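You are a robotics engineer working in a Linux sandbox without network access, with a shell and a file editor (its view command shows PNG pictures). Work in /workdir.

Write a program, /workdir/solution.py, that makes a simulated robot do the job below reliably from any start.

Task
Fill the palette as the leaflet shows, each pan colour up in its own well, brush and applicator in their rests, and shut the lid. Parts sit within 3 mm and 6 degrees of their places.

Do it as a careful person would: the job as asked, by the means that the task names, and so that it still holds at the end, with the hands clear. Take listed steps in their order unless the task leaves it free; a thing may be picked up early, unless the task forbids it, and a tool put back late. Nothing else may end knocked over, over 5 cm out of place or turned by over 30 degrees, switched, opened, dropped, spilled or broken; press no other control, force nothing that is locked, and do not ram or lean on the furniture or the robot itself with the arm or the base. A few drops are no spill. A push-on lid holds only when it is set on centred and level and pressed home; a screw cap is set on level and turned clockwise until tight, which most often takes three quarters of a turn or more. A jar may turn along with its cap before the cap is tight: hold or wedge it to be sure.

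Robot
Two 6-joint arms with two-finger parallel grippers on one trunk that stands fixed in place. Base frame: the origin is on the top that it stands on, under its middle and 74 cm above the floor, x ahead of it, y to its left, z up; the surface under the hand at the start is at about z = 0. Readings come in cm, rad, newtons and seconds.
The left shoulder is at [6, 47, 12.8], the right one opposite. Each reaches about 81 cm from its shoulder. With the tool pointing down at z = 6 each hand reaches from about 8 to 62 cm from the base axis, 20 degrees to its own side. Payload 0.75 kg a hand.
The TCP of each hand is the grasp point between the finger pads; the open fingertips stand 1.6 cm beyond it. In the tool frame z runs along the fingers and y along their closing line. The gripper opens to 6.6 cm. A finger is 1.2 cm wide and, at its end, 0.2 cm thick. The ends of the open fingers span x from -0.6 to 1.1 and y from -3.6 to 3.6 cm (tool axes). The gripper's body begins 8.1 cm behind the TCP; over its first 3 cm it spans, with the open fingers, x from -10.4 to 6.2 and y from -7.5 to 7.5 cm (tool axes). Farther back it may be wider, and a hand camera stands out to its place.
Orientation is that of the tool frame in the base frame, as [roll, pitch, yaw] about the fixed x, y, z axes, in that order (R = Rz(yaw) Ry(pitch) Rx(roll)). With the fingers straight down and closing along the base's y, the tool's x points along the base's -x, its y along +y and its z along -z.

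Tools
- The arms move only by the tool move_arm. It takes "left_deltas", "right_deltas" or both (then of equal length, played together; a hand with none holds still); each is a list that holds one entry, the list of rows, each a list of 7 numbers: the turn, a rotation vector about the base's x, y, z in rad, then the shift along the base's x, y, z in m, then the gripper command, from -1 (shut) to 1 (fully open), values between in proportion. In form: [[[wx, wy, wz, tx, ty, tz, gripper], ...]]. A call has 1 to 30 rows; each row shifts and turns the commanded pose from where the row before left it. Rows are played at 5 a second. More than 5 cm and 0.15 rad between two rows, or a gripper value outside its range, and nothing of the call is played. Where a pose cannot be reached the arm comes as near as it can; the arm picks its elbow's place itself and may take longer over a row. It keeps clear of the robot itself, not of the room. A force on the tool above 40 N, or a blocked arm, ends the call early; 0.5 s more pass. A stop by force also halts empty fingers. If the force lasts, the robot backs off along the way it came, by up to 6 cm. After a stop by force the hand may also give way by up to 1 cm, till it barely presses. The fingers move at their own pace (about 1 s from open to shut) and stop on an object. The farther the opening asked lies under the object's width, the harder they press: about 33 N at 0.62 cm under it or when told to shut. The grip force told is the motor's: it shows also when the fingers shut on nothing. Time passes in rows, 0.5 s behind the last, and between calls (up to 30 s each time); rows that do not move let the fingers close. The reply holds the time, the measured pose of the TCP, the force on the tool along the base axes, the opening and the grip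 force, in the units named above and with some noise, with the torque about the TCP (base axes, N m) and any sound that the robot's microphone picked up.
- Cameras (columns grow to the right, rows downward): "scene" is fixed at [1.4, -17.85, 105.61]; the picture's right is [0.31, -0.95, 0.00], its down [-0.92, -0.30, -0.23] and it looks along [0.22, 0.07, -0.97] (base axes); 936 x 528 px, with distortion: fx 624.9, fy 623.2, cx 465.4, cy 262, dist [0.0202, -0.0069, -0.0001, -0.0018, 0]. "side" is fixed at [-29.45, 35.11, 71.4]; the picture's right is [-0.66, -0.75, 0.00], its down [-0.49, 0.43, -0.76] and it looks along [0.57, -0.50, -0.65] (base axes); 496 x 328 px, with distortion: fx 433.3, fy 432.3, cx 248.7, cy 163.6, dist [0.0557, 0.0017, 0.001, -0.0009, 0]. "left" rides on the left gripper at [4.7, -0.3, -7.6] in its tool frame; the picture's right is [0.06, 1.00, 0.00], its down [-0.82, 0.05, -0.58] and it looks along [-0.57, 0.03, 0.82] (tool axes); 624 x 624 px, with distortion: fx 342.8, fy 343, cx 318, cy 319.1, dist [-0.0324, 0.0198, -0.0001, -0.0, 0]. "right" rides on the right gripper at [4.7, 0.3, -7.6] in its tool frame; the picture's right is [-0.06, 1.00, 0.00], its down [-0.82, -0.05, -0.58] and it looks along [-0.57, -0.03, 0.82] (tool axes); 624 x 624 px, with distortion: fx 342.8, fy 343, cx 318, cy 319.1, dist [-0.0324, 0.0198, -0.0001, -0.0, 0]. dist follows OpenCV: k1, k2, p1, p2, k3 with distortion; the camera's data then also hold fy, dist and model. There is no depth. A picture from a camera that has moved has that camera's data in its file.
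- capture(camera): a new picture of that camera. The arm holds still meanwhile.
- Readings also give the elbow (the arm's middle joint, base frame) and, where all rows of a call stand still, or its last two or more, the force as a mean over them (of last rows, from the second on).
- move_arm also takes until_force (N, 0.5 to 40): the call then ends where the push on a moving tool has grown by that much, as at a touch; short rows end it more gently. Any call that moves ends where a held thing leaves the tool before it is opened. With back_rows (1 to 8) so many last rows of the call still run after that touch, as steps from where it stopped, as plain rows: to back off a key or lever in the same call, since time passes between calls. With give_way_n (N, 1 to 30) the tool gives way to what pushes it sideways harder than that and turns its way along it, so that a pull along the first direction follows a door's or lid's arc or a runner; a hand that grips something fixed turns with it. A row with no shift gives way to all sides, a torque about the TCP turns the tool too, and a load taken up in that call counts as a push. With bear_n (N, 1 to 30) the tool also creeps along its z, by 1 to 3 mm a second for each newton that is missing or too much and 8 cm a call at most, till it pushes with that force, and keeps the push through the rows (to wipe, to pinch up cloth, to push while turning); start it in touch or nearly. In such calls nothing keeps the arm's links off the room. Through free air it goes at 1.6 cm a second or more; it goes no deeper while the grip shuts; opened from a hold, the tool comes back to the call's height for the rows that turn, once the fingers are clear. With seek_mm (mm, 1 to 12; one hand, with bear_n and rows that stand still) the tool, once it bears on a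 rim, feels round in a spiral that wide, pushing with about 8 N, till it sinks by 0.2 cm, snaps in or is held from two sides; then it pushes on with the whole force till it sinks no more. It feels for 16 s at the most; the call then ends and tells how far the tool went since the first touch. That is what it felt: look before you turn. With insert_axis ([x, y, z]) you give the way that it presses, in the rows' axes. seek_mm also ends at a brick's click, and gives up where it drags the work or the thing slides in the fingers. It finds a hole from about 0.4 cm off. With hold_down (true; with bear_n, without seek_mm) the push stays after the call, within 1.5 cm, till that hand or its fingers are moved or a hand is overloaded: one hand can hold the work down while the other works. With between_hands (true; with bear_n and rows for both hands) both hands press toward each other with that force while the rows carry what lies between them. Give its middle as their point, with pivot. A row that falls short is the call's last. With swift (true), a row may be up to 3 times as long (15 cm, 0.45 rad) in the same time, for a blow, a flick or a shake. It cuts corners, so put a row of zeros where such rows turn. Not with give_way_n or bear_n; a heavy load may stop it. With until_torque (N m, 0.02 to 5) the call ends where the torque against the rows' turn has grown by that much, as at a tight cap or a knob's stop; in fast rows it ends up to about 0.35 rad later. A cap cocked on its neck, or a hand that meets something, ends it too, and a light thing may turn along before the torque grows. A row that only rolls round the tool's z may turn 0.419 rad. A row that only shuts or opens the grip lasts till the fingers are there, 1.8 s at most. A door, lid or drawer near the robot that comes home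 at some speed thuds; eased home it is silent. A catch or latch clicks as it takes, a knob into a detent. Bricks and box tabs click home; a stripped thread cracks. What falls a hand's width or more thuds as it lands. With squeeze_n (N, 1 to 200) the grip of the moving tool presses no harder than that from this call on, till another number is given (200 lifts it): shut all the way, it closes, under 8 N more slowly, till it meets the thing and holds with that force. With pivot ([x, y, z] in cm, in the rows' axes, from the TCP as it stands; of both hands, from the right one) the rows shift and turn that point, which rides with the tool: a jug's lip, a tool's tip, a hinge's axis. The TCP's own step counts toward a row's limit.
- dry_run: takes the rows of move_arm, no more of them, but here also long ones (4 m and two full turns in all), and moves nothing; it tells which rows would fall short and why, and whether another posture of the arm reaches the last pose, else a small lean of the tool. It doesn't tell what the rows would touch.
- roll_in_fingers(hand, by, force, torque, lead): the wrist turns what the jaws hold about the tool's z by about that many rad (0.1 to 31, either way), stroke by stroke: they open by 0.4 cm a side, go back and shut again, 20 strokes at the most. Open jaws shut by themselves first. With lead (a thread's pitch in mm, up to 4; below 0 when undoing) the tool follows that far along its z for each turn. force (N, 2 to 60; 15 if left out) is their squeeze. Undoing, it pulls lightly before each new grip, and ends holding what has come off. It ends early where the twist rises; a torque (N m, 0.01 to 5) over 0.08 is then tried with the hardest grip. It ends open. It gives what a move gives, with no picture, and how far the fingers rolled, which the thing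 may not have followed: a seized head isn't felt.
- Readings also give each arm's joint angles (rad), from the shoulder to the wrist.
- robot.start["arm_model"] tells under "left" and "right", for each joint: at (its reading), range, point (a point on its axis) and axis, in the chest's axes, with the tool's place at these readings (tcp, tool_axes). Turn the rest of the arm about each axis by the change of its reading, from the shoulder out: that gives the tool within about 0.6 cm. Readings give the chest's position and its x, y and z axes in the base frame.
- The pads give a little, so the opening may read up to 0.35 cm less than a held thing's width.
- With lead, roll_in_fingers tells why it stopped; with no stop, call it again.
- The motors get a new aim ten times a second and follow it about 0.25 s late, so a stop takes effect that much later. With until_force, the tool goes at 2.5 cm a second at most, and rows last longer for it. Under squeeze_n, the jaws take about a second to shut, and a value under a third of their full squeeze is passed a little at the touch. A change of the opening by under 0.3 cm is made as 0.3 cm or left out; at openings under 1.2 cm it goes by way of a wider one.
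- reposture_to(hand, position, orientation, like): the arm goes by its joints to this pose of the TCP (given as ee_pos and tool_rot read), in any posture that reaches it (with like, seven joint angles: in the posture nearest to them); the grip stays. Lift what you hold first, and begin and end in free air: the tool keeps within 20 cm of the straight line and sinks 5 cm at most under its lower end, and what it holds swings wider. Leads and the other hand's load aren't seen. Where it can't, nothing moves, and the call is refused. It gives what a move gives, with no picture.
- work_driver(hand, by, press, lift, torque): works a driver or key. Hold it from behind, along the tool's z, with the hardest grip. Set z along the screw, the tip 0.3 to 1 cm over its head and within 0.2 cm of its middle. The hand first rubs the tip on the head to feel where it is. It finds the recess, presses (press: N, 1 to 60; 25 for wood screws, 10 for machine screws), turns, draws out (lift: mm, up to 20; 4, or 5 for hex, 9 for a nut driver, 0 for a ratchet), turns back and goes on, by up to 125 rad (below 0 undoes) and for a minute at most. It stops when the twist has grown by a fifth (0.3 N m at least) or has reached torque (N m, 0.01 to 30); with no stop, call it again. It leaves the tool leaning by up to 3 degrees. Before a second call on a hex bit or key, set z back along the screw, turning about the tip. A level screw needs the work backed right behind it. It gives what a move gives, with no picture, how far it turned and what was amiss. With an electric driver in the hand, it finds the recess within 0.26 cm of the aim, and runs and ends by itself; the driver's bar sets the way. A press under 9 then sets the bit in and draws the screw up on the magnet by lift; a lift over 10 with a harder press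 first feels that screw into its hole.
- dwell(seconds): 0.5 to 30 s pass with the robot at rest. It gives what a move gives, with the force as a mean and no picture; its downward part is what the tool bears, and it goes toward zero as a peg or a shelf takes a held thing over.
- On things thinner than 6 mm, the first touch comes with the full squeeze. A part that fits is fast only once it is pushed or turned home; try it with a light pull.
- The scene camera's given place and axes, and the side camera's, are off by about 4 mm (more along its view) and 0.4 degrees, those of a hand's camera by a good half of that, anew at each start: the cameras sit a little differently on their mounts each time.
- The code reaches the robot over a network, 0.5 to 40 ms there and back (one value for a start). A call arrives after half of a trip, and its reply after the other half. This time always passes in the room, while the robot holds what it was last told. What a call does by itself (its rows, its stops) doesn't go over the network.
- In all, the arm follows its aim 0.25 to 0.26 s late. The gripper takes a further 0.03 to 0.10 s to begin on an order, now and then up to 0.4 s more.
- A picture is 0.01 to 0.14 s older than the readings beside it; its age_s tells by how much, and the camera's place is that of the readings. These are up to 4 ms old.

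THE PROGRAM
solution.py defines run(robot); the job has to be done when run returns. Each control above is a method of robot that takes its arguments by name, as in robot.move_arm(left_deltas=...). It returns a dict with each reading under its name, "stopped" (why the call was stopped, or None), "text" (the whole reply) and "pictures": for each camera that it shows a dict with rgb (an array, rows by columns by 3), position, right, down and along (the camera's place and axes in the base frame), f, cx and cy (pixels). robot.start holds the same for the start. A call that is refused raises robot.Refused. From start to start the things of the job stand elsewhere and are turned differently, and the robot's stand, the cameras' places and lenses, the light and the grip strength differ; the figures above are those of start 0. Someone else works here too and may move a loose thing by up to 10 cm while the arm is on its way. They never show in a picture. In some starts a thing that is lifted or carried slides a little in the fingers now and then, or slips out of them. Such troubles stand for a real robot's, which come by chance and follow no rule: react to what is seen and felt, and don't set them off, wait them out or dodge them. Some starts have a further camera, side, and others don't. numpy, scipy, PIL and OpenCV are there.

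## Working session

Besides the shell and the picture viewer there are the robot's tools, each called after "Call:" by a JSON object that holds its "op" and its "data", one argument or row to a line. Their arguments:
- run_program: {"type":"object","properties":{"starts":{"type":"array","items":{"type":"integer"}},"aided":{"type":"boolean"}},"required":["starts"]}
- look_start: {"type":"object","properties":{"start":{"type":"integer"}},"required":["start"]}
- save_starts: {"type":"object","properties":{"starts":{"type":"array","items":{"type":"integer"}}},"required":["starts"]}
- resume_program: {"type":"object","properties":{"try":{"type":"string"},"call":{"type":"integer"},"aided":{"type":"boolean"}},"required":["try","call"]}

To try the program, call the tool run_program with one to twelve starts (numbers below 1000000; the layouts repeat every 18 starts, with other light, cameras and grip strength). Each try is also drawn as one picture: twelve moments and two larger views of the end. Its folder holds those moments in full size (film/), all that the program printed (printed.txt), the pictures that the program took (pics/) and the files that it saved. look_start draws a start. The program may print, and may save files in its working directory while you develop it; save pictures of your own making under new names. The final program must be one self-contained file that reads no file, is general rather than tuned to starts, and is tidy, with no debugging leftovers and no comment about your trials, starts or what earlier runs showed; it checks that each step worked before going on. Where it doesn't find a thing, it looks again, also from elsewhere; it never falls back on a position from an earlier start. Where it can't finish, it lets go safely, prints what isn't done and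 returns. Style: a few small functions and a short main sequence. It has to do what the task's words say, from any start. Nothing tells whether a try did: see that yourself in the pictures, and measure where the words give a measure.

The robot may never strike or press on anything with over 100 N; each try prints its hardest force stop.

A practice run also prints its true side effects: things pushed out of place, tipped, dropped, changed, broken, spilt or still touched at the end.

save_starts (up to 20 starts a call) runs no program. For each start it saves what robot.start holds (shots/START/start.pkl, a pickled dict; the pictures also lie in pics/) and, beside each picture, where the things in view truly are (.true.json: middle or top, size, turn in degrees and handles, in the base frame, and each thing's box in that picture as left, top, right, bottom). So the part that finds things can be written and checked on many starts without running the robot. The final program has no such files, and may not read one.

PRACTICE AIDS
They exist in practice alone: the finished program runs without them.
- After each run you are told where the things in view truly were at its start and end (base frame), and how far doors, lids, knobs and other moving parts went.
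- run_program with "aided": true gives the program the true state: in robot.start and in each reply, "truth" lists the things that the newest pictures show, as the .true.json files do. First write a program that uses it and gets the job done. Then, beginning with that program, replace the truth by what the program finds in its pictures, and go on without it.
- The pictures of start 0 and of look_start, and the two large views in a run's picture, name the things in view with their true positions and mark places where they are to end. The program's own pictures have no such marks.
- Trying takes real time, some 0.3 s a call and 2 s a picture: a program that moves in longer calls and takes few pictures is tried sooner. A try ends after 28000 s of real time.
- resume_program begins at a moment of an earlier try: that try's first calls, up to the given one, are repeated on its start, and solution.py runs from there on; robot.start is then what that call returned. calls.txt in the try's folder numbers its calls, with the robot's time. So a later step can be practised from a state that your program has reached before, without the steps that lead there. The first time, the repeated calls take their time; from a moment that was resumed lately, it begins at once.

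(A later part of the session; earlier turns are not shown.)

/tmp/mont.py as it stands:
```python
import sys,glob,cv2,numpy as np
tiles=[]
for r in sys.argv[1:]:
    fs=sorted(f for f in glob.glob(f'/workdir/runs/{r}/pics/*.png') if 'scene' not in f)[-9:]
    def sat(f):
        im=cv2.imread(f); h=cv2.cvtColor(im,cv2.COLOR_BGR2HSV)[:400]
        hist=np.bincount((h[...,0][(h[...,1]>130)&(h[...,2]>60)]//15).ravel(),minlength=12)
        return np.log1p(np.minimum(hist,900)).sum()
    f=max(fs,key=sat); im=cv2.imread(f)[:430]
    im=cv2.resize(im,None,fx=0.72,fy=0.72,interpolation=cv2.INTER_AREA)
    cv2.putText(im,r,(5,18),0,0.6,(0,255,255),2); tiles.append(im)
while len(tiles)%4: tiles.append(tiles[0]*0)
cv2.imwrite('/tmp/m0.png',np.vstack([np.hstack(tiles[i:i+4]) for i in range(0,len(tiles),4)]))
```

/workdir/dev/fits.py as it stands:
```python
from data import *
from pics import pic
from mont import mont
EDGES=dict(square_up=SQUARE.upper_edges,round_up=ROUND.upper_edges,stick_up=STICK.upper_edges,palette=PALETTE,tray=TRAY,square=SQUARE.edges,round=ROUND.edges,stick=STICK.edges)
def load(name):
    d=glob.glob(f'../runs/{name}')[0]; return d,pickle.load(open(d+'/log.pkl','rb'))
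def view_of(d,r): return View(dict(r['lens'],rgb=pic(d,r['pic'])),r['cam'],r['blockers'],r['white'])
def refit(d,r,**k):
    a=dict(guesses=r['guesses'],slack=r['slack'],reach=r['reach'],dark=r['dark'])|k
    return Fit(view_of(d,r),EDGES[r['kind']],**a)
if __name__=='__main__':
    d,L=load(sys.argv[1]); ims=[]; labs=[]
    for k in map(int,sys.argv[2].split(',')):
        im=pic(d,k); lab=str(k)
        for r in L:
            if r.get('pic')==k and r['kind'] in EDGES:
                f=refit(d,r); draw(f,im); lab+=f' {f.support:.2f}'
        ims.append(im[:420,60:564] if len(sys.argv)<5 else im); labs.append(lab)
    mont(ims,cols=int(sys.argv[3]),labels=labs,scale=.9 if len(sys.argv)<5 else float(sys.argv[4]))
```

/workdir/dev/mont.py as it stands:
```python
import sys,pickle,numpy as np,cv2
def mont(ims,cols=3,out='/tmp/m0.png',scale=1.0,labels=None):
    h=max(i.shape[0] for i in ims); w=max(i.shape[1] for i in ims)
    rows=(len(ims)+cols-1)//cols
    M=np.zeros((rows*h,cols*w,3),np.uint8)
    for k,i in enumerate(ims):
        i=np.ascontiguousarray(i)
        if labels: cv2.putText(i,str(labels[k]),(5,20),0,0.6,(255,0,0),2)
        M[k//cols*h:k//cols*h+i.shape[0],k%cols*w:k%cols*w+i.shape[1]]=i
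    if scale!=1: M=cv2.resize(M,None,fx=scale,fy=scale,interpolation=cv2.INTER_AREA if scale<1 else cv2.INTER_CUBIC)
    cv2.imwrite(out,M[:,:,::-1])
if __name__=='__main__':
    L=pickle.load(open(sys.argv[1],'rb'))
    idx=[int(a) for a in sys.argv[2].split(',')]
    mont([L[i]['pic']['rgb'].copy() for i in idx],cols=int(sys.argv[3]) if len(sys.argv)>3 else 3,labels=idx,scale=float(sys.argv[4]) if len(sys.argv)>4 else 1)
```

Call:
{"op": "run_program", "data": {
  "starts": [111,112,113,114,115,116,117,118,119,120],
  "aided": false
}}

```text
start 111: the program ran to its end; ended at 952 s after 492 calls; force stops 0; side effects: none; picture: runs/037_start111/film.png
truly, at the start (base frame, cm): cream colour palette middle [26.2, -10.1, 1.2], turned 14.0 degrees; square colour pan middle [37.2, -44.5, 1.1], turned -70.0 degrees; square colour pan middle [30.4, 8.6, 1.1], turned -92.0 degrees; square colour pan middle [20.1, -29.2, 0.7], turned 126.0 degrees; square colour pan middle [30.8, 21.0, 1.1], turned -92.0 degrees; square colour pan middle [39.4, 8.2, 1.1], turned -92.0 degrees; square colour pan middle [30.3, -39.5, 1.1], turned 105.0 degrees; square colour pan middle [38.3, -35.9, 1.1], turned -91.0 degrees; square colour pan middle [39.8, 20.6, 1.1], turned -92.0 degrees; square colour pan middle [30.6, 14.8, 1.1], turned -92.0 degrees; square colour pan middle [40.0, -50.7, 1.1], turned -90.0 degrees; round blusher pan middle [31.0, -50.7, 1.1], turned -90.0 degrees; round blusher pan middle [39.6, 14.4, 1.1], turned -92.0 degrees; lip brush middle [24.1, -44.5, 1.4], turned -90.0 degrees; sponge applicator middle [23.7, 15.0, 1.4], turned -92.0 degrees; palette lid middle [23.4, 1.8, 7.7], turned to 118.7 degrees (shut 0.0, open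 120.0)
truly, at the end (base frame, cm): cream colour palette middle [26.0, -11.3, 1.2], turned 13.0 degrees; square colour pan middle [13.3, -9.6, 1.7], turned 103.0 degrees; square colour pan middle [17.8, -8.6, 1.7], turned -167.0 degrees; square colour pan middle [22.3, -7.5, 1.7], turned 103.0 degrees; square colour pan middle [26.8, -6.5, 1.7], turned 103.0 degrees; square colour pan middle [31.3, -5.4, 1.7], turned -167.0 degrees; square colour pan middle [14.4, -14.2, 1.7], turned 13.0 degrees; square colour pan middle [18.9, -13.2, 1.7], turned 13.0 degrees; square colour pan middle [23.4, -12.2, 1.7], turned -167.0 degrees; square colour pan middle [27.9, -11.1, 1.7], turned -77.0 degrees; square colour pan middle [32.4, -10.1, 1.7], turned 103.0 degrees; round blusher pan middle [36.4, -4.2, 1.7], turned 131.0 degrees; round blusher pan middle [37.6, -9.4, 1.7], turned 10.0 degrees; lip brush middle [20.3, -17.7, 2.0], turned -167.0 degrees; sponge applicator middle [33.9, -14.6, 2.0], turned -167.0 degrees; folded pyjama top middle [32.5, 42.2, 3.1], turned -90.0 degrees
truly, parts that move: palette lid turns from 0 (shut) to 120 (open) degrees: 118.7 at the start, -0 to 120 on the way, -0 at the end
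the brown was no longer where it had been
the red does not sit in its place

start 112: the program ran to its end; ended at 783 s after 407 calls; force stops 0; side effects: none; picture: runs/037_start112/film.png
truly, at the start (base frame, cm): cream colour palette middle [35.1, -15.4, 1.2], turned -97.0 degrees; square colour pan middle [44.1, -42.5, 1.1], turned 82.0 degrees; square colour pan middle [31.1, 9.8, 1.1], turned -90.0 degrees; square colour pan middle [42.4, -35.2, 1.1], turned 95.0 degrees; square colour pan middle [31.2, 22.2, 1.1], turned -90.0 degrees; square colour pan middle [40.1, 9.7, 1.1], turned -90.0 degrees; square colour pan middle [36.1, -38.8, 1.1], turned 38.0 degrees; square colour pan middle [30.6, -37.6, 1.1], turned -90.0 degrees; square colour pan middle [40.2, 22.1, 1.1], turned -90.0 degrees; square colour pan middle [31.2, 16.0, 1.1], turned -90.0 degrees; square colour pan middle [39.6, -50.0, 1.1], turned -90.0 degrees; round blusher pan middle [30.6, -50.0, 1.1], turned -90.0 degrees; round blusher pan middle [40.2, 15.9, 1.1], turned -90.0 degrees; lip brush middle [23.7, -43.8, 1.4], turned -90.0 degrees; sponge applicator middle [24.2, 16.0, 1.4], turned -90.0 degrees; left pan tray middle [33.7, 16.0, 0.9], turned -90.0 degrees
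truly, at the end (base frame, cm): cream colour palette middle [34.3, -15.1, 1.2], turned -96.0 degrees; square colour pan middle [40.1, -3.7, 1.7], turned 174.0 degrees; square colour pan middle [39.6, -8.3, 1.7], turned 173.0 degrees; square colour pan middle [39.1, -12.8, 1.7], turned -6.0 degrees; square colour pan middle [38.5, -17.4, 1.7], turned 84.0 degrees; square colour pan middle [38.0, -22.0, 1.7], turned 174.0 degrees; square colour pan middle [35.4, -3.1, 1.7], turned -6.0 degrees; square colour pan middle [34.8, -7.7, 1.7], turned -7.0 degrees; square colour pan middle [34.3, -12.3, 1.7], turned 83.0 degrees; square colour pan middle [33.8, -16.8, 1.7], turned 174.0 degrees; square colour pan middle [33.3, -21.4, 1.7], turned -6.0 degrees; round blusher pan middle [37.5, -27.2, 1.7], turned 36.0 degrees; round blusher pan middle [32.3, -26.7, 1.7], turned -105.0 degrees; lip brush middle [30.1, -7.5, 2.0], turned -97.0 degrees; sponge applicator middle [28.5, -21.4, 2.0], turned -96.0 degrees; folded pyjama top middle [32.5, 42.2, 3.1], turned -90.0 degrees
truly, parts that move: palette lid turns from 0 (shut) to 120 (open) degrees: 118.4 at the start, -0 to 120 on the way, -0 at the end
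the cream was no longer where it had been

start 113: the program ran to its end; ended at 973 s after 504 calls; force stops 0; side effects: none; picture: runs/037_start113/film.png
truly, at the start (base frame, cm): cream colour palette middle [27.4, -18.5, 1.2], turned 168.0 degrees; square colour pan middle [31.4, -41.0, 1.1], turned -177.0 degrees; square colour pan middle [31.6, 8.0, 1.1], turned -87.0 degrees; square colour pan middle [45.2, -32.1, 0.7], turned -99.0 degrees; square colour pan middle [30.9, 20.4, 1.1], turned -87.0 degrees; square colour pan middle [40.6, 8.5, 1.1], turned -87.0 degrees; square colour pan middle [42.3, -41.5, 1.1], turned -117.0 degrees; square colour pan middle [36.3, -38.5, 1.1], turned -27.0 degrees; square colour pan middle [39.9, 20.9, 1.1], turned -87.0 degrees; square colour pan middle [31.3, 14.2, 1.1], turned -87.0 degrees; square colour pan middle [41.3, -51.5, 1.1], turned -91.0 degrees; round blusher pan middle [32.3, -51.3, 1.1], turned -91.0 degrees; round blusher pan middle [40.3, 14.7, 1.1], turned -87.0 degrees; lip brush middle [25.4, -45.1, 1.4], turned -91.0 degrees; sponge applicator middle [24.3, 13.8, 1.4], turned -87.0 degrees; palette lid middle [24.9, -30.5, 7.7], turned to 118.7 degrees (shut 0.0, open 120.0)
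truly, at the end (base frame, cm): cream colour palette middle [26.2, -20.0, 1.2], turned 172.0 degrees; square colour pan middle [37.5, -26.0, 1.7], turned -8.0 degrees; square colour pan middle [33.0, -25.4, 1.7], turned 82.0 degrees; square colour pan middle [28.4, -24.8, 1.7], turned -8.0 degrees; square colour pan middle [23.9, -24.2, 1.7], turned -98.0 degrees; square colour pan middle [19.3, -23.6, 1.7], turned 172.0 degrees; square colour pan middle [38.1, -21.3, 1.7], turned 82.0 degrees; square colour pan middle [33.5, -20.7, 1.7], turned -8.0 degrees; square colour pan middle [29.1, -20.1, 1.7], turned 82.0 degrees; square colour pan middle [24.5, -19.4, 1.7], turned 172.0 degrees; square colour pan middle [19.9, -18.8, 1.7], turned -98.0 degrees; round blusher pan middle [14.0, -23.0, 1.7], turned 92.0 degrees; round blusher pan middle [14.7, -17.7, 1.7], turned 158.0 degrees; lip brush middle [33.9, -16.0, 2.0], turned -8.0 degrees; sponge applicator middle [20.0, -14.1, 2.0], turned 172.0 degrees; folded pyjama top middle [32.5, 42.2, 3.1], turned -90.0 degrees
truly, parts that move: palette lid turns from 0 (shut) to 120 (open) degrees: 118.7 at the start, -0 to 120 on the way, -0 at the end
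the cream was no longer where it had been
the right arm stopped: stopped in row 22 (right hand): the held thing left the tool; the commanded pose is now the measured one
the pink does not sit in its place
the orange does not sit in its place

start 114: the program ran to its end; ended at 800 s after 407 calls; force stops 0; side effects: none; picture: runs/037_start114/film.png
truly, at the start (base frame, cm): cream colour palette middle [25.4, -10.9, 1.2], turned -2.0 degrees; square colour pan middle [28.7, -44.3, 1.1], turned 60.0 degrees; square colour pan middle [31.0, 8.3, 1.1], turned -90.0 degrees; square colour pan middle [40.2, -38.9, 1.1], turned -93.0 degrees; square colour pan middle [31.0, 20.7, 1.1], turned -90.0 degrees; square colour pan middle [40.0, 8.3, 1.1], turned -90.0 degrees; square colour pan middle [20.5, -28.7, 0.7], turned 71.0 degrees; square colour pan middle [39.0, -44.8, 1.1], turned 33.0 degrees; square colour pan middle [40.0, 20.7, 1.1], turned -90.0 degrees; square colour pan middle [31.0, 14.5, 1.1], turned -90.0 degrees; square colour pan middle [39.6, -51.3, 1.1], turned -93.0 degrees; round blusher pan middle [30.6, -50.9, 1.1], turned -93.0 degrees; round blusher pan middle [40.0, 14.5, 1.1], turned -90.0 degrees; lip brush middle [24.0, -44.3, 1.4], turned -93.0 degrees; sponge applicator middle [24.1, 14.5, 1.4], turned -90.0 degrees; palette lid middle [25.9, 1.4, 7.7], turned to 118.7 degrees (shut 0.0, open 120.0)
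truly, at the end (base frame, cm): cream colour palette middle [25.3, -10.7, 1.2], turned -2.0 degrees; square colour pan middle [13.5, -5.7, 1.7], turned -92.0 degrees; square colour pan middle [18.1, -5.9, 1.7], turned -92.0 degrees; square colour pan middle [22.7, -6.1, 1.7], turned 88.0 degrees; square colour pan middle [27.3, -6.3, 1.7], turned -2.0 degrees; square colour pan middle [31.9, -6.4, 1.7], turned 177.0 degrees; square colour pan middle [13.3, -10.5, 1.7], turned -2.0 degrees; square colour pan middle [17.9, -10.7, 1.7], turned 88.0 degrees; square colour pan middle [22.5, -10.9, 1.7], turned 88.0 degrees; square colour pan middle [27.1, -11.1, 1.7], turned -92.0 degrees; square colour pan middle [31.6, -11.3, 1.7], turned 88.0 degrees; round blusher pan middle [37.2, -6.6, 1.7], turned 68.0 degrees; round blusher pan middle [37.0, -11.9, 1.7], turned -108.0 degrees; lip brush middle [18.0, -15.3, 2.0], turned 178.0 degrees; sponge applicator middle [32.0, -16.0, 2.0], turned -2.0 degrees; folded pyjama top middle [32.5, 42.2, 3.1], turned -90.0 degrees
truly, parts that move: palette lid turns from 0 (shut) to 120 (open) degrees: 118.7 at the start, -0 to 120 on the way, -0 at the end

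start 115: the program ran to its end; ended at 913 s after 490 calls; force stops 0; side effects: none; picture: runs/037_start115/film.png
truly, at the start (base frame, cm): cream colour palette middle [31.4, -17.8, 1.2], turned 1.0 degrees; square colour pan middle [33.6, -44.1, 1.1], turned 24.0 degrees; square colour pan middle [29.4, 7.9, 1.1], turned -90.0 degrees; square colour pan middle [38.2, -37.8, 1.1], turned -35.0 degrees; square colour pan middle [29.4, 20.3, 1.1], turned -90.0 degrees; square colour pan middle [38.4, 8.0, 1.1], turned -90.0 degrees; square colour pan middle [44.6, -37.6, 1.1], turned 90.0 degrees; square colour pan middle [29.3, -37.6, 1.1], turned 10.0 degrees; square colour pan middle [38.4, 20.4, 1.1], turned -90.0 degrees; square colour pan middle [29.4, 14.1, 1.1], turned -90.0 degrees; square colour pan middle [40.0, -50.7, 1.1], turned -90.0 degrees; round blusher pan middle [31.0, -50.7, 1.1], turned -90.0 degrees; round blusher pan middle [38.4, 14.2, 1.1], turned -90.0 degrees; lip brush middle [24.1, -44.5, 1.4], turned -90.0 degrees; sponge applicator middle [22.5, 14.1, 1.4], turned -90.0 degrees; palette lid middle [31.1, -5.6, 7.7], turned to 118.7 degrees (shut 0.0, open 120.0)
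truly, at the end (base frame, cm): cream colour palette middle [32.1, -17.1, 1.2], turned 3.0 degrees; square colour pan middle [19.9, -13.3, 1.7], turned 3.0 degrees; square colour pan middle [24.5, -13.1, 1.7], turned 3.0 degrees; square colour pan middle [29.0, -12.9, 1.7], turned 93.0 degrees; square colour pan middle [33.6, -12.6, 1.7], turned -87.0 degrees; square colour pan middle [38.2, -12.3, 1.7], turned -177.0 degrees; square colour pan middle [20.1, -18.1, 1.7], turned -177.0 degrees; square colour pan middle [24.7, -17.9, 1.7], turned 3.0 degrees; square colour pan middle [29.3, -17.6, 1.7], turned 3.0 degrees; square colour pan middle [33.9, -17.3, 1.7], turned 3.0 degrees; square colour pan middle [38.5, -17.1, 1.7], turned 93.0 degrees; round blusher pan middle [43.5, -11.9, 1.7], turned 111.0 degrees; round blusher pan middle [43.8, -17.2, 1.7], turned 75.0 degrees; lip brush middle [25.5, -22.5, 2.0], turned -177.0 degrees; sponge applicator middle [39.2, -21.7, 2.0], turned -177.0 degrees; folded pyjama top middle [32.5, 42.2, 3.1], turned -90.0 degrees
truly, parts that move: palette lid turns from 0 (shut) to 120 (open) degrees: 118.7 at the start, -0 to 120 on the way, -0 at the end
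the cream was no longer where it had been
not in place: ['teal']

start 116: the program ran to its end; ended at 2668 s after 1065 calls; force stops 0; side effects: none; picture: runs/037_start116/film.png
truly, at the start (base frame, cm): cream colour palette middle [29.6, -14.3, 1.2], turned 7.0 degrees; square colour pan middle [35.5, -37.7, 1.1], turned 87.0 degrees; square colour pan middle [30.4, 10.0, 1.1], turned -89.0 degrees; square colour pan middle [43.7, -39.2, 1.1], turned -115.0 degrees; square colour pan middle [30.2, 22.4, 1.1], turned -89.0 degrees; square colour pan middle [39.4, 10.1, 1.1], turned -89.0 degrees; square colour pan middle [36.8, -45.2, 1.1], turned -18.0 degrees; square colour pan middle [31.0, -38.3, 1.1], turned -90.0 degrees; square colour pan middle [39.2, 22.5, 1.1], turned -89.0 degrees; square colour pan middle [30.3, 16.2, 1.1], turned -89.0 degrees; square colour pan middle [40.0, -50.7, 1.1], turned -90.0 degrees; round blusher pan middle [31.0, -50.7, 1.1], turned -90.0 degrees; round blusher pan middle [39.3, 16.3, 1.1], turned -89.0 degrees; lip brush middle [24.1, -44.5, 1.4], turned -90.0 degrees; sponge applicator middle [23.3, 16.1, 1.4], turned -89.0 degrees; palette lid middle [28.1, -2.2, 7.7], turned to 118.7 degrees (shut 0.0, open 120.0)
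truly, at the end (base frame, cm): cream colour palette middle [28.8, -15.3, 1.2], turned 6.0 degrees; square colour pan middle [16.4, -12.1, 1.7], turned -84.0 degrees; square colour pan middle [21.0, -11.6, 1.7], turned -174.0 degrees; square colour pan middle [25.5, -11.1, 1.7], turned 6.0 degrees; square colour pan middle [30.2, -10.6, 1.7], turned -84.0 degrees; square colour pan middle [34.7, -10.1, 1.7], turned -174.0 degrees; square colour pan middle [16.9, -16.9, 1.7], turned -84.0 degrees; square colour pan middle [21.5, -16.4, 1.7], turned 96.0 degrees; square colour pan middle [26.1, -15.9, 1.7], turned 96.0 degrees; square colour pan middle [30.6, -15.4, 1.7], turned -174.0 degrees; square colour pan middle [35.2, -14.9, 1.7], turned -174.0 degrees; round blusher pan middle [40.0, -9.5, 1.7], turned 151.0 degrees; round blusher pan middle [40.5, -14.7, 1.7], turned 166.0 degrees; lip brush middle [22.5, -21.0, 2.0], turned -174.0 degrees; sponge applicator middle [36.2, -19.5, 2.0], turned -174.0 degrees; folded pyjama top middle [32.5, 42.2, 3.1], turned -90.0 degrees
truly, parts that move: palette lid turns from 0 (shut) to 120 (open) degrees: 118.7 at the start, -0 to 120 on the way, -0 at the end
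the right arm stopped: stopped in row 6 (right hand): the held thing left the tool; the commanded pose is now the measured one
the fingers missed the brown
the brown was not found
the fingers missed the brown
the right arm stopped: stopped in row 19 (right hand): the held thing left the tool; the commanded pose is now the measured one
the brown was no longer where it had been
the right arm stopped: stopped in row 6 (right hand): the held thing left the tool; the commanded pose is now the measured one
the brown was no longer where it had been
the brown was no longer where it had been
the fingers missed the brown
the brown was no longer where it had been
the brown was no longer where it had been
the fingers missed the brown
the fingers missed the brown
the brown was no longer where it had been
the brown was not found
the fingers missed the brown

start 117: the program ran to its end; ended at 735 s after 404 calls; force stops 0; side effects: none; picture: runs/037_start117/film.png
truly, at the start (base frame, cm): cream colour palette middle [36.2, -15.4, 1.2], turned 91.0 degrees; square colour pan middle [29.9, -44.6, 1.1], turned -173.0 degrees; square colour pan middle [30.4, 8.6, 1.1], turned -90.0 degrees; square colour pan middle [42.5, -38.0, 1.1], turned -38.0 degrees; square colour pan middle [30.4, 21.0, 1.1], turned -90.0 degrees; square colour pan middle [39.4, 8.6, 1.1], turned -90.0 degrees; square colour pan middle [40.1, -44.9, 1.1], turned -91.0 degrees; square colour pan middle [28.8, -38.5, 1.1], turned -56.0 degrees; square colour pan middle [39.4, 21.0, 1.1], turned -90.0 degrees; square colour pan middle [30.4, 14.8, 1.1], turned -90.0 degrees; square colour pan middle [40.0, -51.1, 1.1], turned -91.0 degrees; round blusher pan middle [31.0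, -51.0, 1.1], turned -91.0 degrees; round blusher pan middle [39.4, 14.8, 1.1], turned -90.0 degrees; lip brush middle [24.2, -44.8, 1.4], turned -91.0 degrees; sponge applicator middle [23.5, 14.8, 1.4], turned -90.0 degrees; left pan tray middle [32.9, 14.8, 0.9], turned -90.0 degrees
truly, at the end (base frame, cm): cream colour palette middle [36.3, -15.0, 1.2], turned 90.0 degrees; square colour pan middle [31.9, -27.0, 1.7], turned -180.0 degrees; square colour pan middle [31.9, -22.4, 1.7], turned 0.0 degrees; square colour pan middle [31.9, -17.8, 1.7], turned -180.0 degrees; square colour pan middle [31.9, -13.2, 1.7], turned -180.0 degrees; square colour pan middle [31.8, -8.6, 1.7], turned 0.0 degrees; square colour pan middle [36.7, -27.0, 1.7], turned -90.0 degrees; square colour pan middle [36.7, -22.4, 1.7], turned 0.0 degrees; square colour pan middle [36.7, -17.8, 1.7], turned -90.0 degrees; square colour pan middle [36.7, -13.2, 1.7], turned 0.0 degrees; square colour pan middle [36.6, -8.6, 1.7], turned 0.0 degrees; round blusher pan middle [31.7, -3.3, 1.7], turned -165.0 degrees; round blusher pan middle [36.9, -3.2, 1.7], turned 165.0 degrees; lip brush middle [41.3, -22.0, 2.0], turned 90.0 degrees; sponge applicator middle [41.3, -8.1, 2.0], turned -90.0 degrees; folded pyjama top middle [32.5, 42.2, 3.1], turned -90.0 degrees
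truly, parts that move: palette lid turns from 0 (shut) to 120 (open) degrees: 118.7 at the start, -0 to 120 on the way, -0 at the end

start 118: the program ran to its end; ended at 809 s after 412 calls; force stops 0; side effects: none; picture: runs/037_start118/film.png
truly, at the start (base frame, cm): cream colour palette middle [31.7, -14.0, 1.2], turned -88.0 degrees; square colour pan middle [30.1, -36.6, 1.1], turned -165.0 degrees; square colour pan middle [30.1, 8.4, 1.1], turned -89.0 degrees; square colour pan middle [40.3, -42.5, 1.1], turned -132.0 degrees; square colour pan middle [29.9, 20.8, 1.1], turned -89.0 degrees; square colour pan middle [39.1, 8.6, 1.1], turned -89.0 degrees; square colour pan middle [20.6, -30.0, 0.7], turned 176.0 degrees; square colour pan middle [38.9, -36.9, 1.1], turned 48.0 degrees; square colour pan middle [38.9, 21.0, 1.1], turned -89.0 degrees; square colour pan middle [30.0, 14.6, 1.1], turned -89.0 degrees; square colour pan middle [40.0, -50.7, 1.1], turned -90.0 degrees; round blusher pan middle [31.0, -50.7, 1.1], turned -90.0 degrees; round blusher pan middle [39.0, 14.8, 1.1], turned -89.0 degrees; lip brush middle [24.1, -44.5, 1.4], turned -90.0 degrees; sponge applicator middle [23.0, 14.5, 1.4], turned -89.0 degrees; palette lid middle [43.9, -13.5, 7.7], turned to 118.4 degrees (shut 0.0, open 120.0)
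truly, at the end (base frame, cm): cream colour palette middle [31.4, -14.3, 1.2], turned -87.0 degrees; square colour pan middle [35.3, -2.0, 1.7], turned -87.0 degrees; square colour pan middle [35.5, -6.6, 1.7], turned -177.0 degrees; square colour pan middle [35.8, -11.2, 1.7], turned -87.0 degrees; square colour pan middle [35.9, -15.8, 1.7], turned 93.0 degrees; square colour pan middle [36.2, -20.5, 1.7], turned -87.0 degrees; square colour pan middle [30.5, -2.3, 1.7], turned 93.0 degrees; square colour pan middle [30.8, -6.9, 1.7], turned 3.0 degrees; square colour pan middle [30.9, -11.4, 1.7], turned -177.0 degrees; square colour pan middle [31.2, -16.0, 1.7], turned -177.0 degrees; square colour pan middle [31.4, -20.6, 1.7], turned 3.0 degrees; round blusher pan middle [36.5, -25.7, 1.7], turned 29.0 degrees; round blusher pan middle [31.2, -26.0, 1.7], turned -95.0 degrees; lip brush middle [26.0, -7.4, 2.1], turned -87.0 degrees; sponge applicator middle [26.7, -21.4, 2.0], turned 92.0 degrees; folded pyjama top middle [32.5, 42.2, 3.1], turned -90.0 degrees
truly, parts that move: palette lid turns from 0 (shut) to 120 (open) degrees: 118.4 at the start, -0 to 120 on the way, -0 at the end
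the green was no longer where it had been

start 119: the program ran to its end; ended at 795 s after 396 calls; force stops 0; side effects: none; picture: runs/037_start119/film.png
truly, at the start (base frame, cm): cream colour palette middle [25.7, -7.0, 1.2], turned 168.0 degrees; square colour pan middle [34.0, -34.1, 1.1], turned -15.0 degrees; square colour pan middle [31.4, 14.3, 1.1], turned -88.0 degrees; square colour pan middle [41.9, -23.9, 0.7], turned 163.0 degrees; square colour pan middle [30.9, 26.7, 1.1], turned -88.0 degrees; square colour pan middle [40.4, 14.7, 1.1], turned -88.0 degrees; square colour pan middle [44.0, -33.0, 1.1], turned 133.0 degrees; square colour pan middle [28.4, -32.4, 1.1], turned 47.0 degrees; square colour pan middle [39.9, 27.1, 1.1], turned -88.0 degrees; square colour pan middle [31.2, 20.5, 1.1], turned -88.0 degrees; square colour pan middle [40.0, -45.7, 1.1], turned -90.0 degrees; round blusher pan middle [31.0, -45.7, 1.1], turned -90.0 degrees; round blusher pan middle [40.2, 20.9, 1.1], turned -88.0 degrees; lip brush middle [24.1, -39.5, 1.4], turned -90.0 degrees; sponge applicator middle [24.3, 20.2, 1.4], turned -88.0 degrees; palette lid middle [23.1, -19.0, 7.7], turned to 118.7 degrees (shut 0.0, open 120.0)
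truly, at the end (base frame, cm): cream colour palette middle [25.9, -6.8, 1.2], turned 168.0 degrees; square colour pan middle [36.8, -13.6, 1.7], turned 168.0 degrees; square colour pan middle [32.2, -12.7, 1.7], turned 79.0 degrees; square colour pan middle [27.8, -11.7, 1.7], turned -12.0 degrees; square colour pan middle [23.3, -10.8, 1.7], turned 78.0 degrees; square colour pan middle [18.8, -9.9, 1.7], turned -12.0 degrees; square colour pan middle [37.7, -8.9, 1.7], turned -102.0 degrees; square colour pan middle [33.2, -8.0, 1.7], turned -101.0 degrees; square colour pan middle [28.8, -7.0, 1.7], turned -12.0 degrees; square colour pan middle [24.2, -6.1, 1.7], turned -12.0 degrees; square colour pan middle [19.8, -5.2, 1.7], turned -102.0 degrees; round blusher pan middle [13.5, -8.9, 1.7], turned -119.0 degrees; round blusher pan middle [14.6, -3.8, 1.7], turned 115.0 degrees; lip brush middle [34.2, -3.3, 2.2], turned 169.0 degrees; sponge applicator middle [20.2, -0.5, 2.0], turned -11.0 degrees; folded pyjama top middle [32.5, 47.2, 3.1], turned -90.0 degrees
truly, parts that move: palette lid turns from 0 (shut) to 120 (open) degrees: 118.7 at the start, -0 to 120 on the way, -0 at the end
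the left arm stopped: stopped in row 25 (left hand): the held thing left the tool; the commanded pose is now the measured one

start 120: the program ran to its end; ended at 783 s after 419 calls; force stops 0; side effects: none; picture: runs/037_start120/film.png
truly, at the start (base frame, cm): cream colour palette middle [35.1, -14.6, 1.2], turned -86.0 degrees; square colour pan middle [19.9, -28.3, 0.7], turned 0.0 degrees; square colour pan middle [29.9, 9.5, 1.1], turned -98.0 degrees; square colour pan middle [40.0, -38.3, 1.1], turned -90.0 degrees; square colour pan middle [31.7, 21.8, 1.1], turned -98.0 degrees; square colour pan middle [38.8, 8.2, 1.1], turned -98.0 degrees; square colour pan middle [36.4, -44.9, 1.1], turned -79.0 degrees; square colour pan middle [28.3, -37.4, 1.1], turned 98.0 degrees; square colour pan middle [40.6, 20.5, 1.1], turned -98.0 degrees; square colour pan middle [30.8, 15.7, 1.1], turned -98.0 degrees; square colour pan middle [40.0, -50.7, 1.1], turned -90.0 degrees; round blusher pan middle [31.0, -50.7, 1.1], turned -90.0 degrees; round blusher pan middle [39.7, 14.4, 1.1], turned -98.0 degrees; lip brush middle [24.1, -44.5, 1.4], turned -90.0 degrees; sponge applicator middle [24.0, 16.7, 1.4], turned -98.0 degrees; left pan tray middle [33.3, 15.3, 0.9], turned -98.0 degrees
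truly, at the end (base frame, cm): cream colour palette middle [34.7, -14.2, 1.2], turned -88.0 degrees; square colour pan middle [38.7, -2.0, 1.7], turned 92.0 degrees; square colour pan middle [38.9, -6.6, 1.7], turned -178.0 degrees; square colour pan middle [39.1, -11.2, 1.7], turned 3.0 degrees; square colour pan middle [39.3, -15.8, 1.7], turned 93.0 degrees; square colour pan middle [39.5, -20.4, 1.7], turned 2.0 degrees; square colour pan middle [33.9, -2.3, 1.7], turned 92.0 degrees; square colour pan middle [34.1, -6.8, 1.7], turned -88.0 degrees; square colour pan middle [34.3, -11.5, 1.7], turned 92.0 degrees; square colour pan middle [34.5, -16.0, 1.7], turned -178.0 degrees; square colour pan middle [34.7, -20.6, 1.7], turned 3.0 degrees; round blusher pan middle [39.8, -25.7, 1.7], turned 63.0 degrees; round blusher pan middle [34.5, -25.9, 1.7], turned 71.0 degrees; lip brush middle [29.4, -7.3, 2.0], turned -88.0 degrees; sponge applicator middle [30.0, -21.3, 2.0], turned -88.0 degrees; folded pyjama top middle [32.5, 42.2, 3.1], turned -90.0 degrees
truly, parts that move: palette lid turns from 0 (shut) to 120 (open) degrees: 118.4 at the start, -0 to 120 on the way, -0 at the end
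```

```bash
cd /workdir && python /tmp/mont.py $(for s in 111 112 113 114 115 116 117 118 119 120; do echo 037_start$s; done)
python - <<'EOF'
import numpy as np
D={
111:((26.0,-11.3),[(13.3,-9.6,103),(17.8,-8.6,-167),(22.3,-7.5,103),(26.8,-6.5,103),(31.3,-5.4,-167),(14.4,-14.2,13),(18.9,-13.2,13),(23.4,-12.2,-167),(27.9,-11.1,-77),(32.4,-10.1,103),(36.4,-4.2,0),(37.6,-9.4,0),(20.3,-17.7,-167),(33.9,-14.6,-167)]),
112:((34.3,-15.1),[(40.1,-3.7,174),(39.6,-8.3,173),(39.1,-12.8,-6),(38.5,-17.4,84),(38.0,-22.0,174),(35.4,-3.1,-6),(34.8,-7.7,-7),(34.3,-12.3,83),(33.8,-16.8,174),(33.3,-21.4,-6),(37.5,-27.2,0),(32.3,-26.7,0),(30.1,-7.5,-97),(28.5,-21.4,-96)]),
113:((26.2,-20.0),[(37.5,-26.0,-8),(33.0,-25.4,82),(28.4,-24.8,-8),(23.9,-24.2,-98),(19.3,-23.6,172),(38.1,-21.3,82),(33.5,-20.7,-8),(29.1,-20.1,82),(24.5,-19.4,172),(19.9,-18.8,-98),(14.0,-23.0,0),(14.7,-17.7,0),(33.9,-16.0,-8),(20.0,-14.1,172)]),
114:((25.3,-10.7),[(13.5,-5.7,-92),(18.1,-5.9,-92),(22.7,-6.1,88),(27.3,-6.3,-2),(31.9,-6.4,177),(13.3,-10.5,-2),(17.9,-10.7,88),(22.5,-10.9,88),(27.1,-11.1,-92),(31.6,-11.3,88),(37.2,-6.6,0),(37.0,-11.9,0),(18.0,-15.3,178),(32.0,-16.0,-2)]),
115:((32.1,-17.1),[(19.9,-13.3,3),(24.5,-13.1,3),(29.0,-12.9,93),(33.6,-12.6,-87),(38.2,-12.3,-177),(20.1,-18.1,-177),(24.7,-17.9,3),(29.3,-17.6,3),(33.9,-17.3,3),(38.5,-17.1,93),(43.5,-11.9,0),(43.8,-17.2,0),(25.5,-22.5,-177),(39.2,-21.7,-177)]),
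116:((28.8,-15.3),[(16.4,-12.1,-84),(21.0,-11.6,-174),(25.5,-11.1,6),(30.2,-10.6,-84),(34.7,-10.1,-174),(16.9,-16.9,-84),(21.5,-16.4,96),(26.1,-15.9,96),(30.6,-15.4,-174),(35.2,-14.9,-174),(40.0,-9.5,0),(40.5,-14.7,0),(22.5,-21.0,-174),(36.2,-19.5,-174)]),
117:((36.3,-15.0),[(31.9,-27.0,-180),(31.9,-22.4,0),(31.9,-17.8,-180),(31.9,-13.2,-180),(31.8,-8.6,0),(36.7,-27.0,-90),(36.7,-22.4,0),(36.7,-17.8,-90),(36.7,-13.2,0),(36.6,-8.6,0),(31.7,-3.3,0),(36.9,-3.2,0),(41.3,-22.0,90),(41.3,-8.1,-90)]),
118:((31.4,-14.3),[(35.3,-2.0,-87),(35.5,-6.6,-177),(35.8,-11.2,-87),(35.9,-15.8,93),(36.2,-20.5,-87),(30.5,-2.3,93),(30.8,-6.9,3),(30.9,-11.4,-177),(31.2,-16.0,-177),(31.4,-20.6,3),(36.5,-25.7,0),(31.2,-26.0,0),(26.0,-7.4,-87),(26.7,-21.4,92)]),
119:((25.9,-6.8),[(36.8,-13.6,168),(32.2,-12.7,79),(27.8,-11.7,-12),(23.3,-10.8,78),(18.8,-9.9,-12),(37.7,-8.9,-102),(33.2,-8.0,-101),(28.8,-7.0,-12),(24.2,-6.1,-12),(19.8,-5.2,-102),(13.5,-8.9,0),(14.6,-3.8,0),(34.2,-3.3,169),(20.2,-0.5,-11)]),
120:((34.7,-14.2),[(38.7,-2.0,92),(38.9,-6.6,-178),(39.1,-11.2,3),(39.3,-15.8,93),(39.5,-20.4,2),(33.9,-2.3,92),(34.1,-6.8,-88),(34.3,-11.5,92),(34.5,-16.0,-178),(34.7,-20.6,3),(39.8,-25.7,0),(34.5,-25.9,0),(29.4,-7.3,-88),(30.0,-21.3,-88)]),
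}
W=np.array([(4.6*c-12.01,y) for y in (4.47,-0.33) for c in range(5)]+[(11.69,4.6),(11.69,-0.72),(-7,-5),(7,-5)])@[1,1j]
for s,((x,y),P) in D.items():
    P=np.array(P); p=P[:,0]+1j*P[:,1]
    w=W[:12]-W[:12].mean(); rot=np.vdot(w,p[:12]-p[:12].mean()); rot/=abs(rot)
    e=(p-p[:12].mean())/rot+W[:12].mean()-W
    da=(P[:,2]-np.degrees(np.angle(rot))+45)%90-45
    print(s,'pans max %.2f'%np.abs(e[:12]).max(),'sticks',e[12:].round(2),'turn max %.1f'%np.abs(np.r_[da[:10],da[12:]]).max())
EOF
cat dev/t60.py; cat dev/pd; ls runs/037_start119/pics | grep png | tail -30 | tr '\n' ' '
```

```text
111 pans max 0.07 sticks [-0.04-0.01j -0.09-0.02j] turn max 0.1
112 pans max 0.08 sticks [-0.07-0.05j -0.08-0.05j] turn max 0.6
113 pans max 0.10 sticks [-0.09+0.01j -0.06-0.02j] turn max 0.3
114 pans max 0.09 sticks [-0.11+0.07j -0.09-0.03j] turn max 0.6
115 pans max 0.08 sticks [ 0.12+0.j   -0.15+0.05j] turn max 0.2
116 pans max 0.08 sticks [ 0.1 -0.03j -0.12-0.j  ] turn max 0.1
117 pans max 0.11 sticks [-0.06+0.07j -0.16-0.01j] turn max 0.3
118 pans max 0.09 sticks [-0.08-0.09j -0.06-0.03j] turn max 0.6
119 pans max 0.08 sticks [-0.4 -0.1j  -0.13-0.01j] turn max 0.6
120 pans max 0.08 sticks [-0.13-0.05j -0.12-0.04j] turn max 0.6
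from t51 import *
R=[]
for run in sys.argv[1:]:
    d,I=inspection(run)
    if not I: continue
    o=[]
    for n in TONES:
        p=Part(n); S=sightings(*I,p); a=shows_in_place(p,S); l=p.shape is STICK or lies_level(p,S)
        k=sum(shows_in_place(p,[s]) for s in S)
        if not(a and l) or k<.7*len(S): o.append(f'{n} shown {a} {k}/{len(S)} level {l}')
        if p.shape is not STICK and n not in ('black','grey'): r=ratio(p,S,True); R.append((round(float(r[3]),2),round(float(r[0]),2),run[-2:],n))
    print(run,*o,flush=True)
print(sorted(R)[:6],sorted(R,key=lambda r:-r[1])[:6])
#!/bin/bash
cd /workdir/dev; OMP_NUM_THREADS=1 OPENBLAS_NUM_THREADS=1 PYTHONPATH=/workdir/dev:$PYTHONPATH python "$@"
305_right.png 310_left.png 312_left.png 319_left.png 321_left.png 329_left.png 333_right.png 335_right.png 344_right.png 346_right.png 353_right.png 357_left.png 359_left.png 367_left.png 369_left.png 376_left.png 386_right.png 388_right.png 396_right.png 398_right.png 406_right.png 409_right.png 411_right.png 415_left.png 417_left.png 421_right.png 423_right.png 426_left.png 428_left.png 440_scene.png 
```

View /tmp/m0.png

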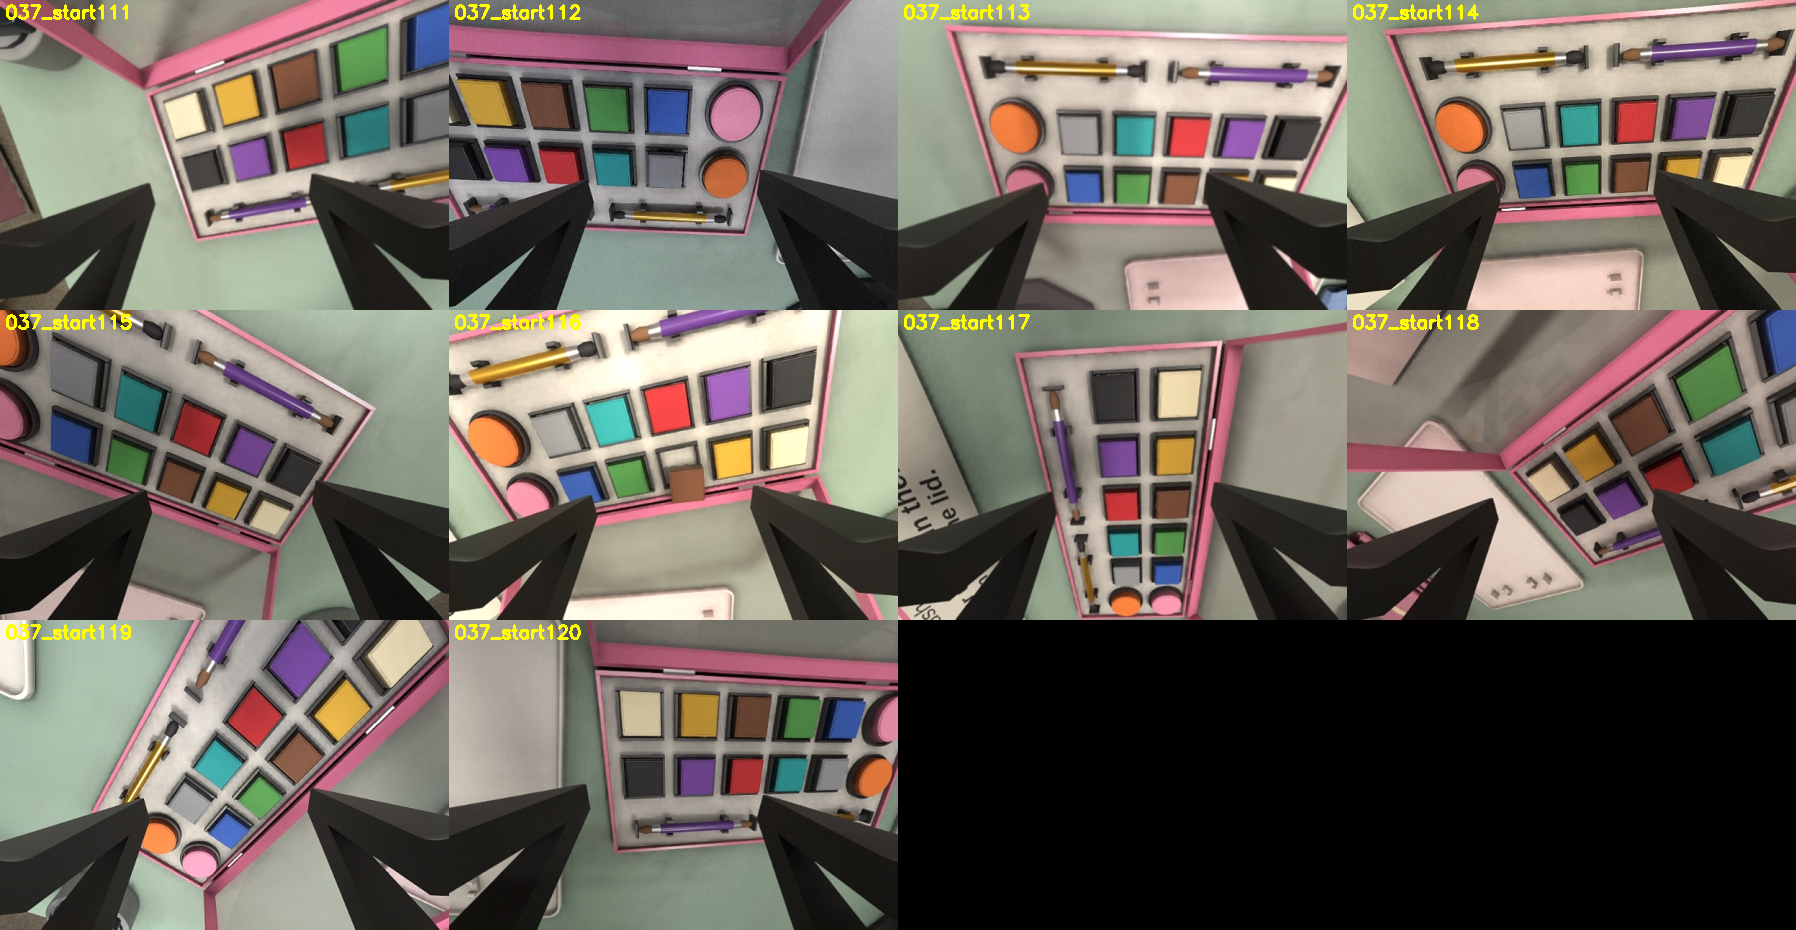

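```bash
cd /workdir && python - <<'EOF'
import glob,cv2,numpy as np,os
def last(r,n):
    fs=[f for f in glob.glob(f'runs/{r}/pics/*.png') if 'scene' not in f]
    return sorted(fs,key=lambda f:int(os.path.basename(f).split('_')[0]))[-n:]
T=[]
for f in last('037_start116',4)+last('037_start119',8):
    im=cv2.resize(cv2.imread(f)[:430],None,fx=.72,fy=.72,interpolation=cv2.INTER_AREA); cv2.putText(im,f[9:],(5,18),0,0.55,(0,255,255),2); T.append(im)
cv2.imwrite('/tmp/m0.png',np.vstack([np.hstack(T[i:i+4]) for i in range(0,12,4)]))
EOF
cat dev/t51.py | head -50; head -30 runs/037_start119/calls.txt | tail -3; cat runs/037_start119/pics/409_right.json | head -c 600
```

```text
from fits import *
from lay18 import HOMES
import re
def inspection(run):
    d,L=load(run); N=open(d+'/note.txt').read().split('\n')
    e=next((i for i,l in enumerate(N) if 'filling ok' in l or 'not in place' in l),None)
    if e is None: return d,None
    s=e-1
    while ' palette sup' in N[s]: s-=1
    out=[]
    for l in N[s+1:e]:
        k=int(l.split()[0][1:]); rs=[r for r in L if r.get('pic')==k and r['kind']=='palette' and r['pose'] is not None]
        sup=float(l.split('sup ')[1].split('/')[0]); r=min(rs,key=lambda r:abs(r['support']-sup))
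        v=View(dict(r['lens'],rgb=pic(d,k)),r['cam'],r['blockers'][:2],r['white']); out.append((k,v,r['pose']))
    lid=[int(l.split('lid pushed ')[1].split()[0]) for l in N[:e] if 'lid pushed' in l]
    return d,(out,(lid or [119])[-1]*DEG)
def sightings(O,lid,part):
    S=[]
    for k,v,P in O:
        pose=P@HINGE@turn(X,-lid)@shift(0,-7.7,1)
        m=v.behind([corners_of(pose,np.array([15.7,8.2,1.4]))]).open_sight(); Q=P@HOMES[part.name]
        if sample(m,v.project(corners_of(Q,part.shape.half))[None]).all(): S.append((v,Q))
    return S
def ratio(part,S,full=False):
    near = np.linspace(-0.12, 0.12, 9)
    sides = turn(Z, np.arange(0, 360, 90 if part.shape is SQUARE else 30) * DEG)[:, None]
    cocked = (sides @ shift(*grid(np.arange(0.05, 0.7, 0.03), near[1:-1], [0.3]).T) @ turn(Y, -12.3 * DEG)).reshape(-1,4,4)
    level=shift(*grid(near, near, [0]).T)
    a,b = (sum(sharpness(view, part.shape.top_edges, place @ poses) for view, place in S) for poses in (level, cocked))
    return (b.max()/a.max(),level[a.argmax()],cocked[b.argmax()],a.max()/len(S)) if full else b.max()/a.max()
if __name__=='__main__':
  for run in sys.argv[1:]:
    d,I=inspection(run)
    if not I: continue
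    o=[]
    for n in ('cream','brown','black','grey','purple'):
        p=Part(n); S=sightings(*I,p); o.append(f'{n} {ratio(p,S):.2f}({len(S)})' if S else n+' -')
    print(run,*o,flush=True)
28 77.7 s capture
29 83.6 s move_arm
30 83.6 s capture
{"position": [32.4, -15.25, 22.93], "right": [-0.9992, 0.004, -0.0405], "down": [-0.0206, 0.8085, 0.5881], "along": [0.0351, 0.5884, -0.8078], "f": 342.8, "cx": 318.0, "cy": 319.1, "fy": 343.0, "dist": [-0.0324, 0.0198, -0.0001, -0.0, 0], "model": "radial", "age_s": 0.019}
```

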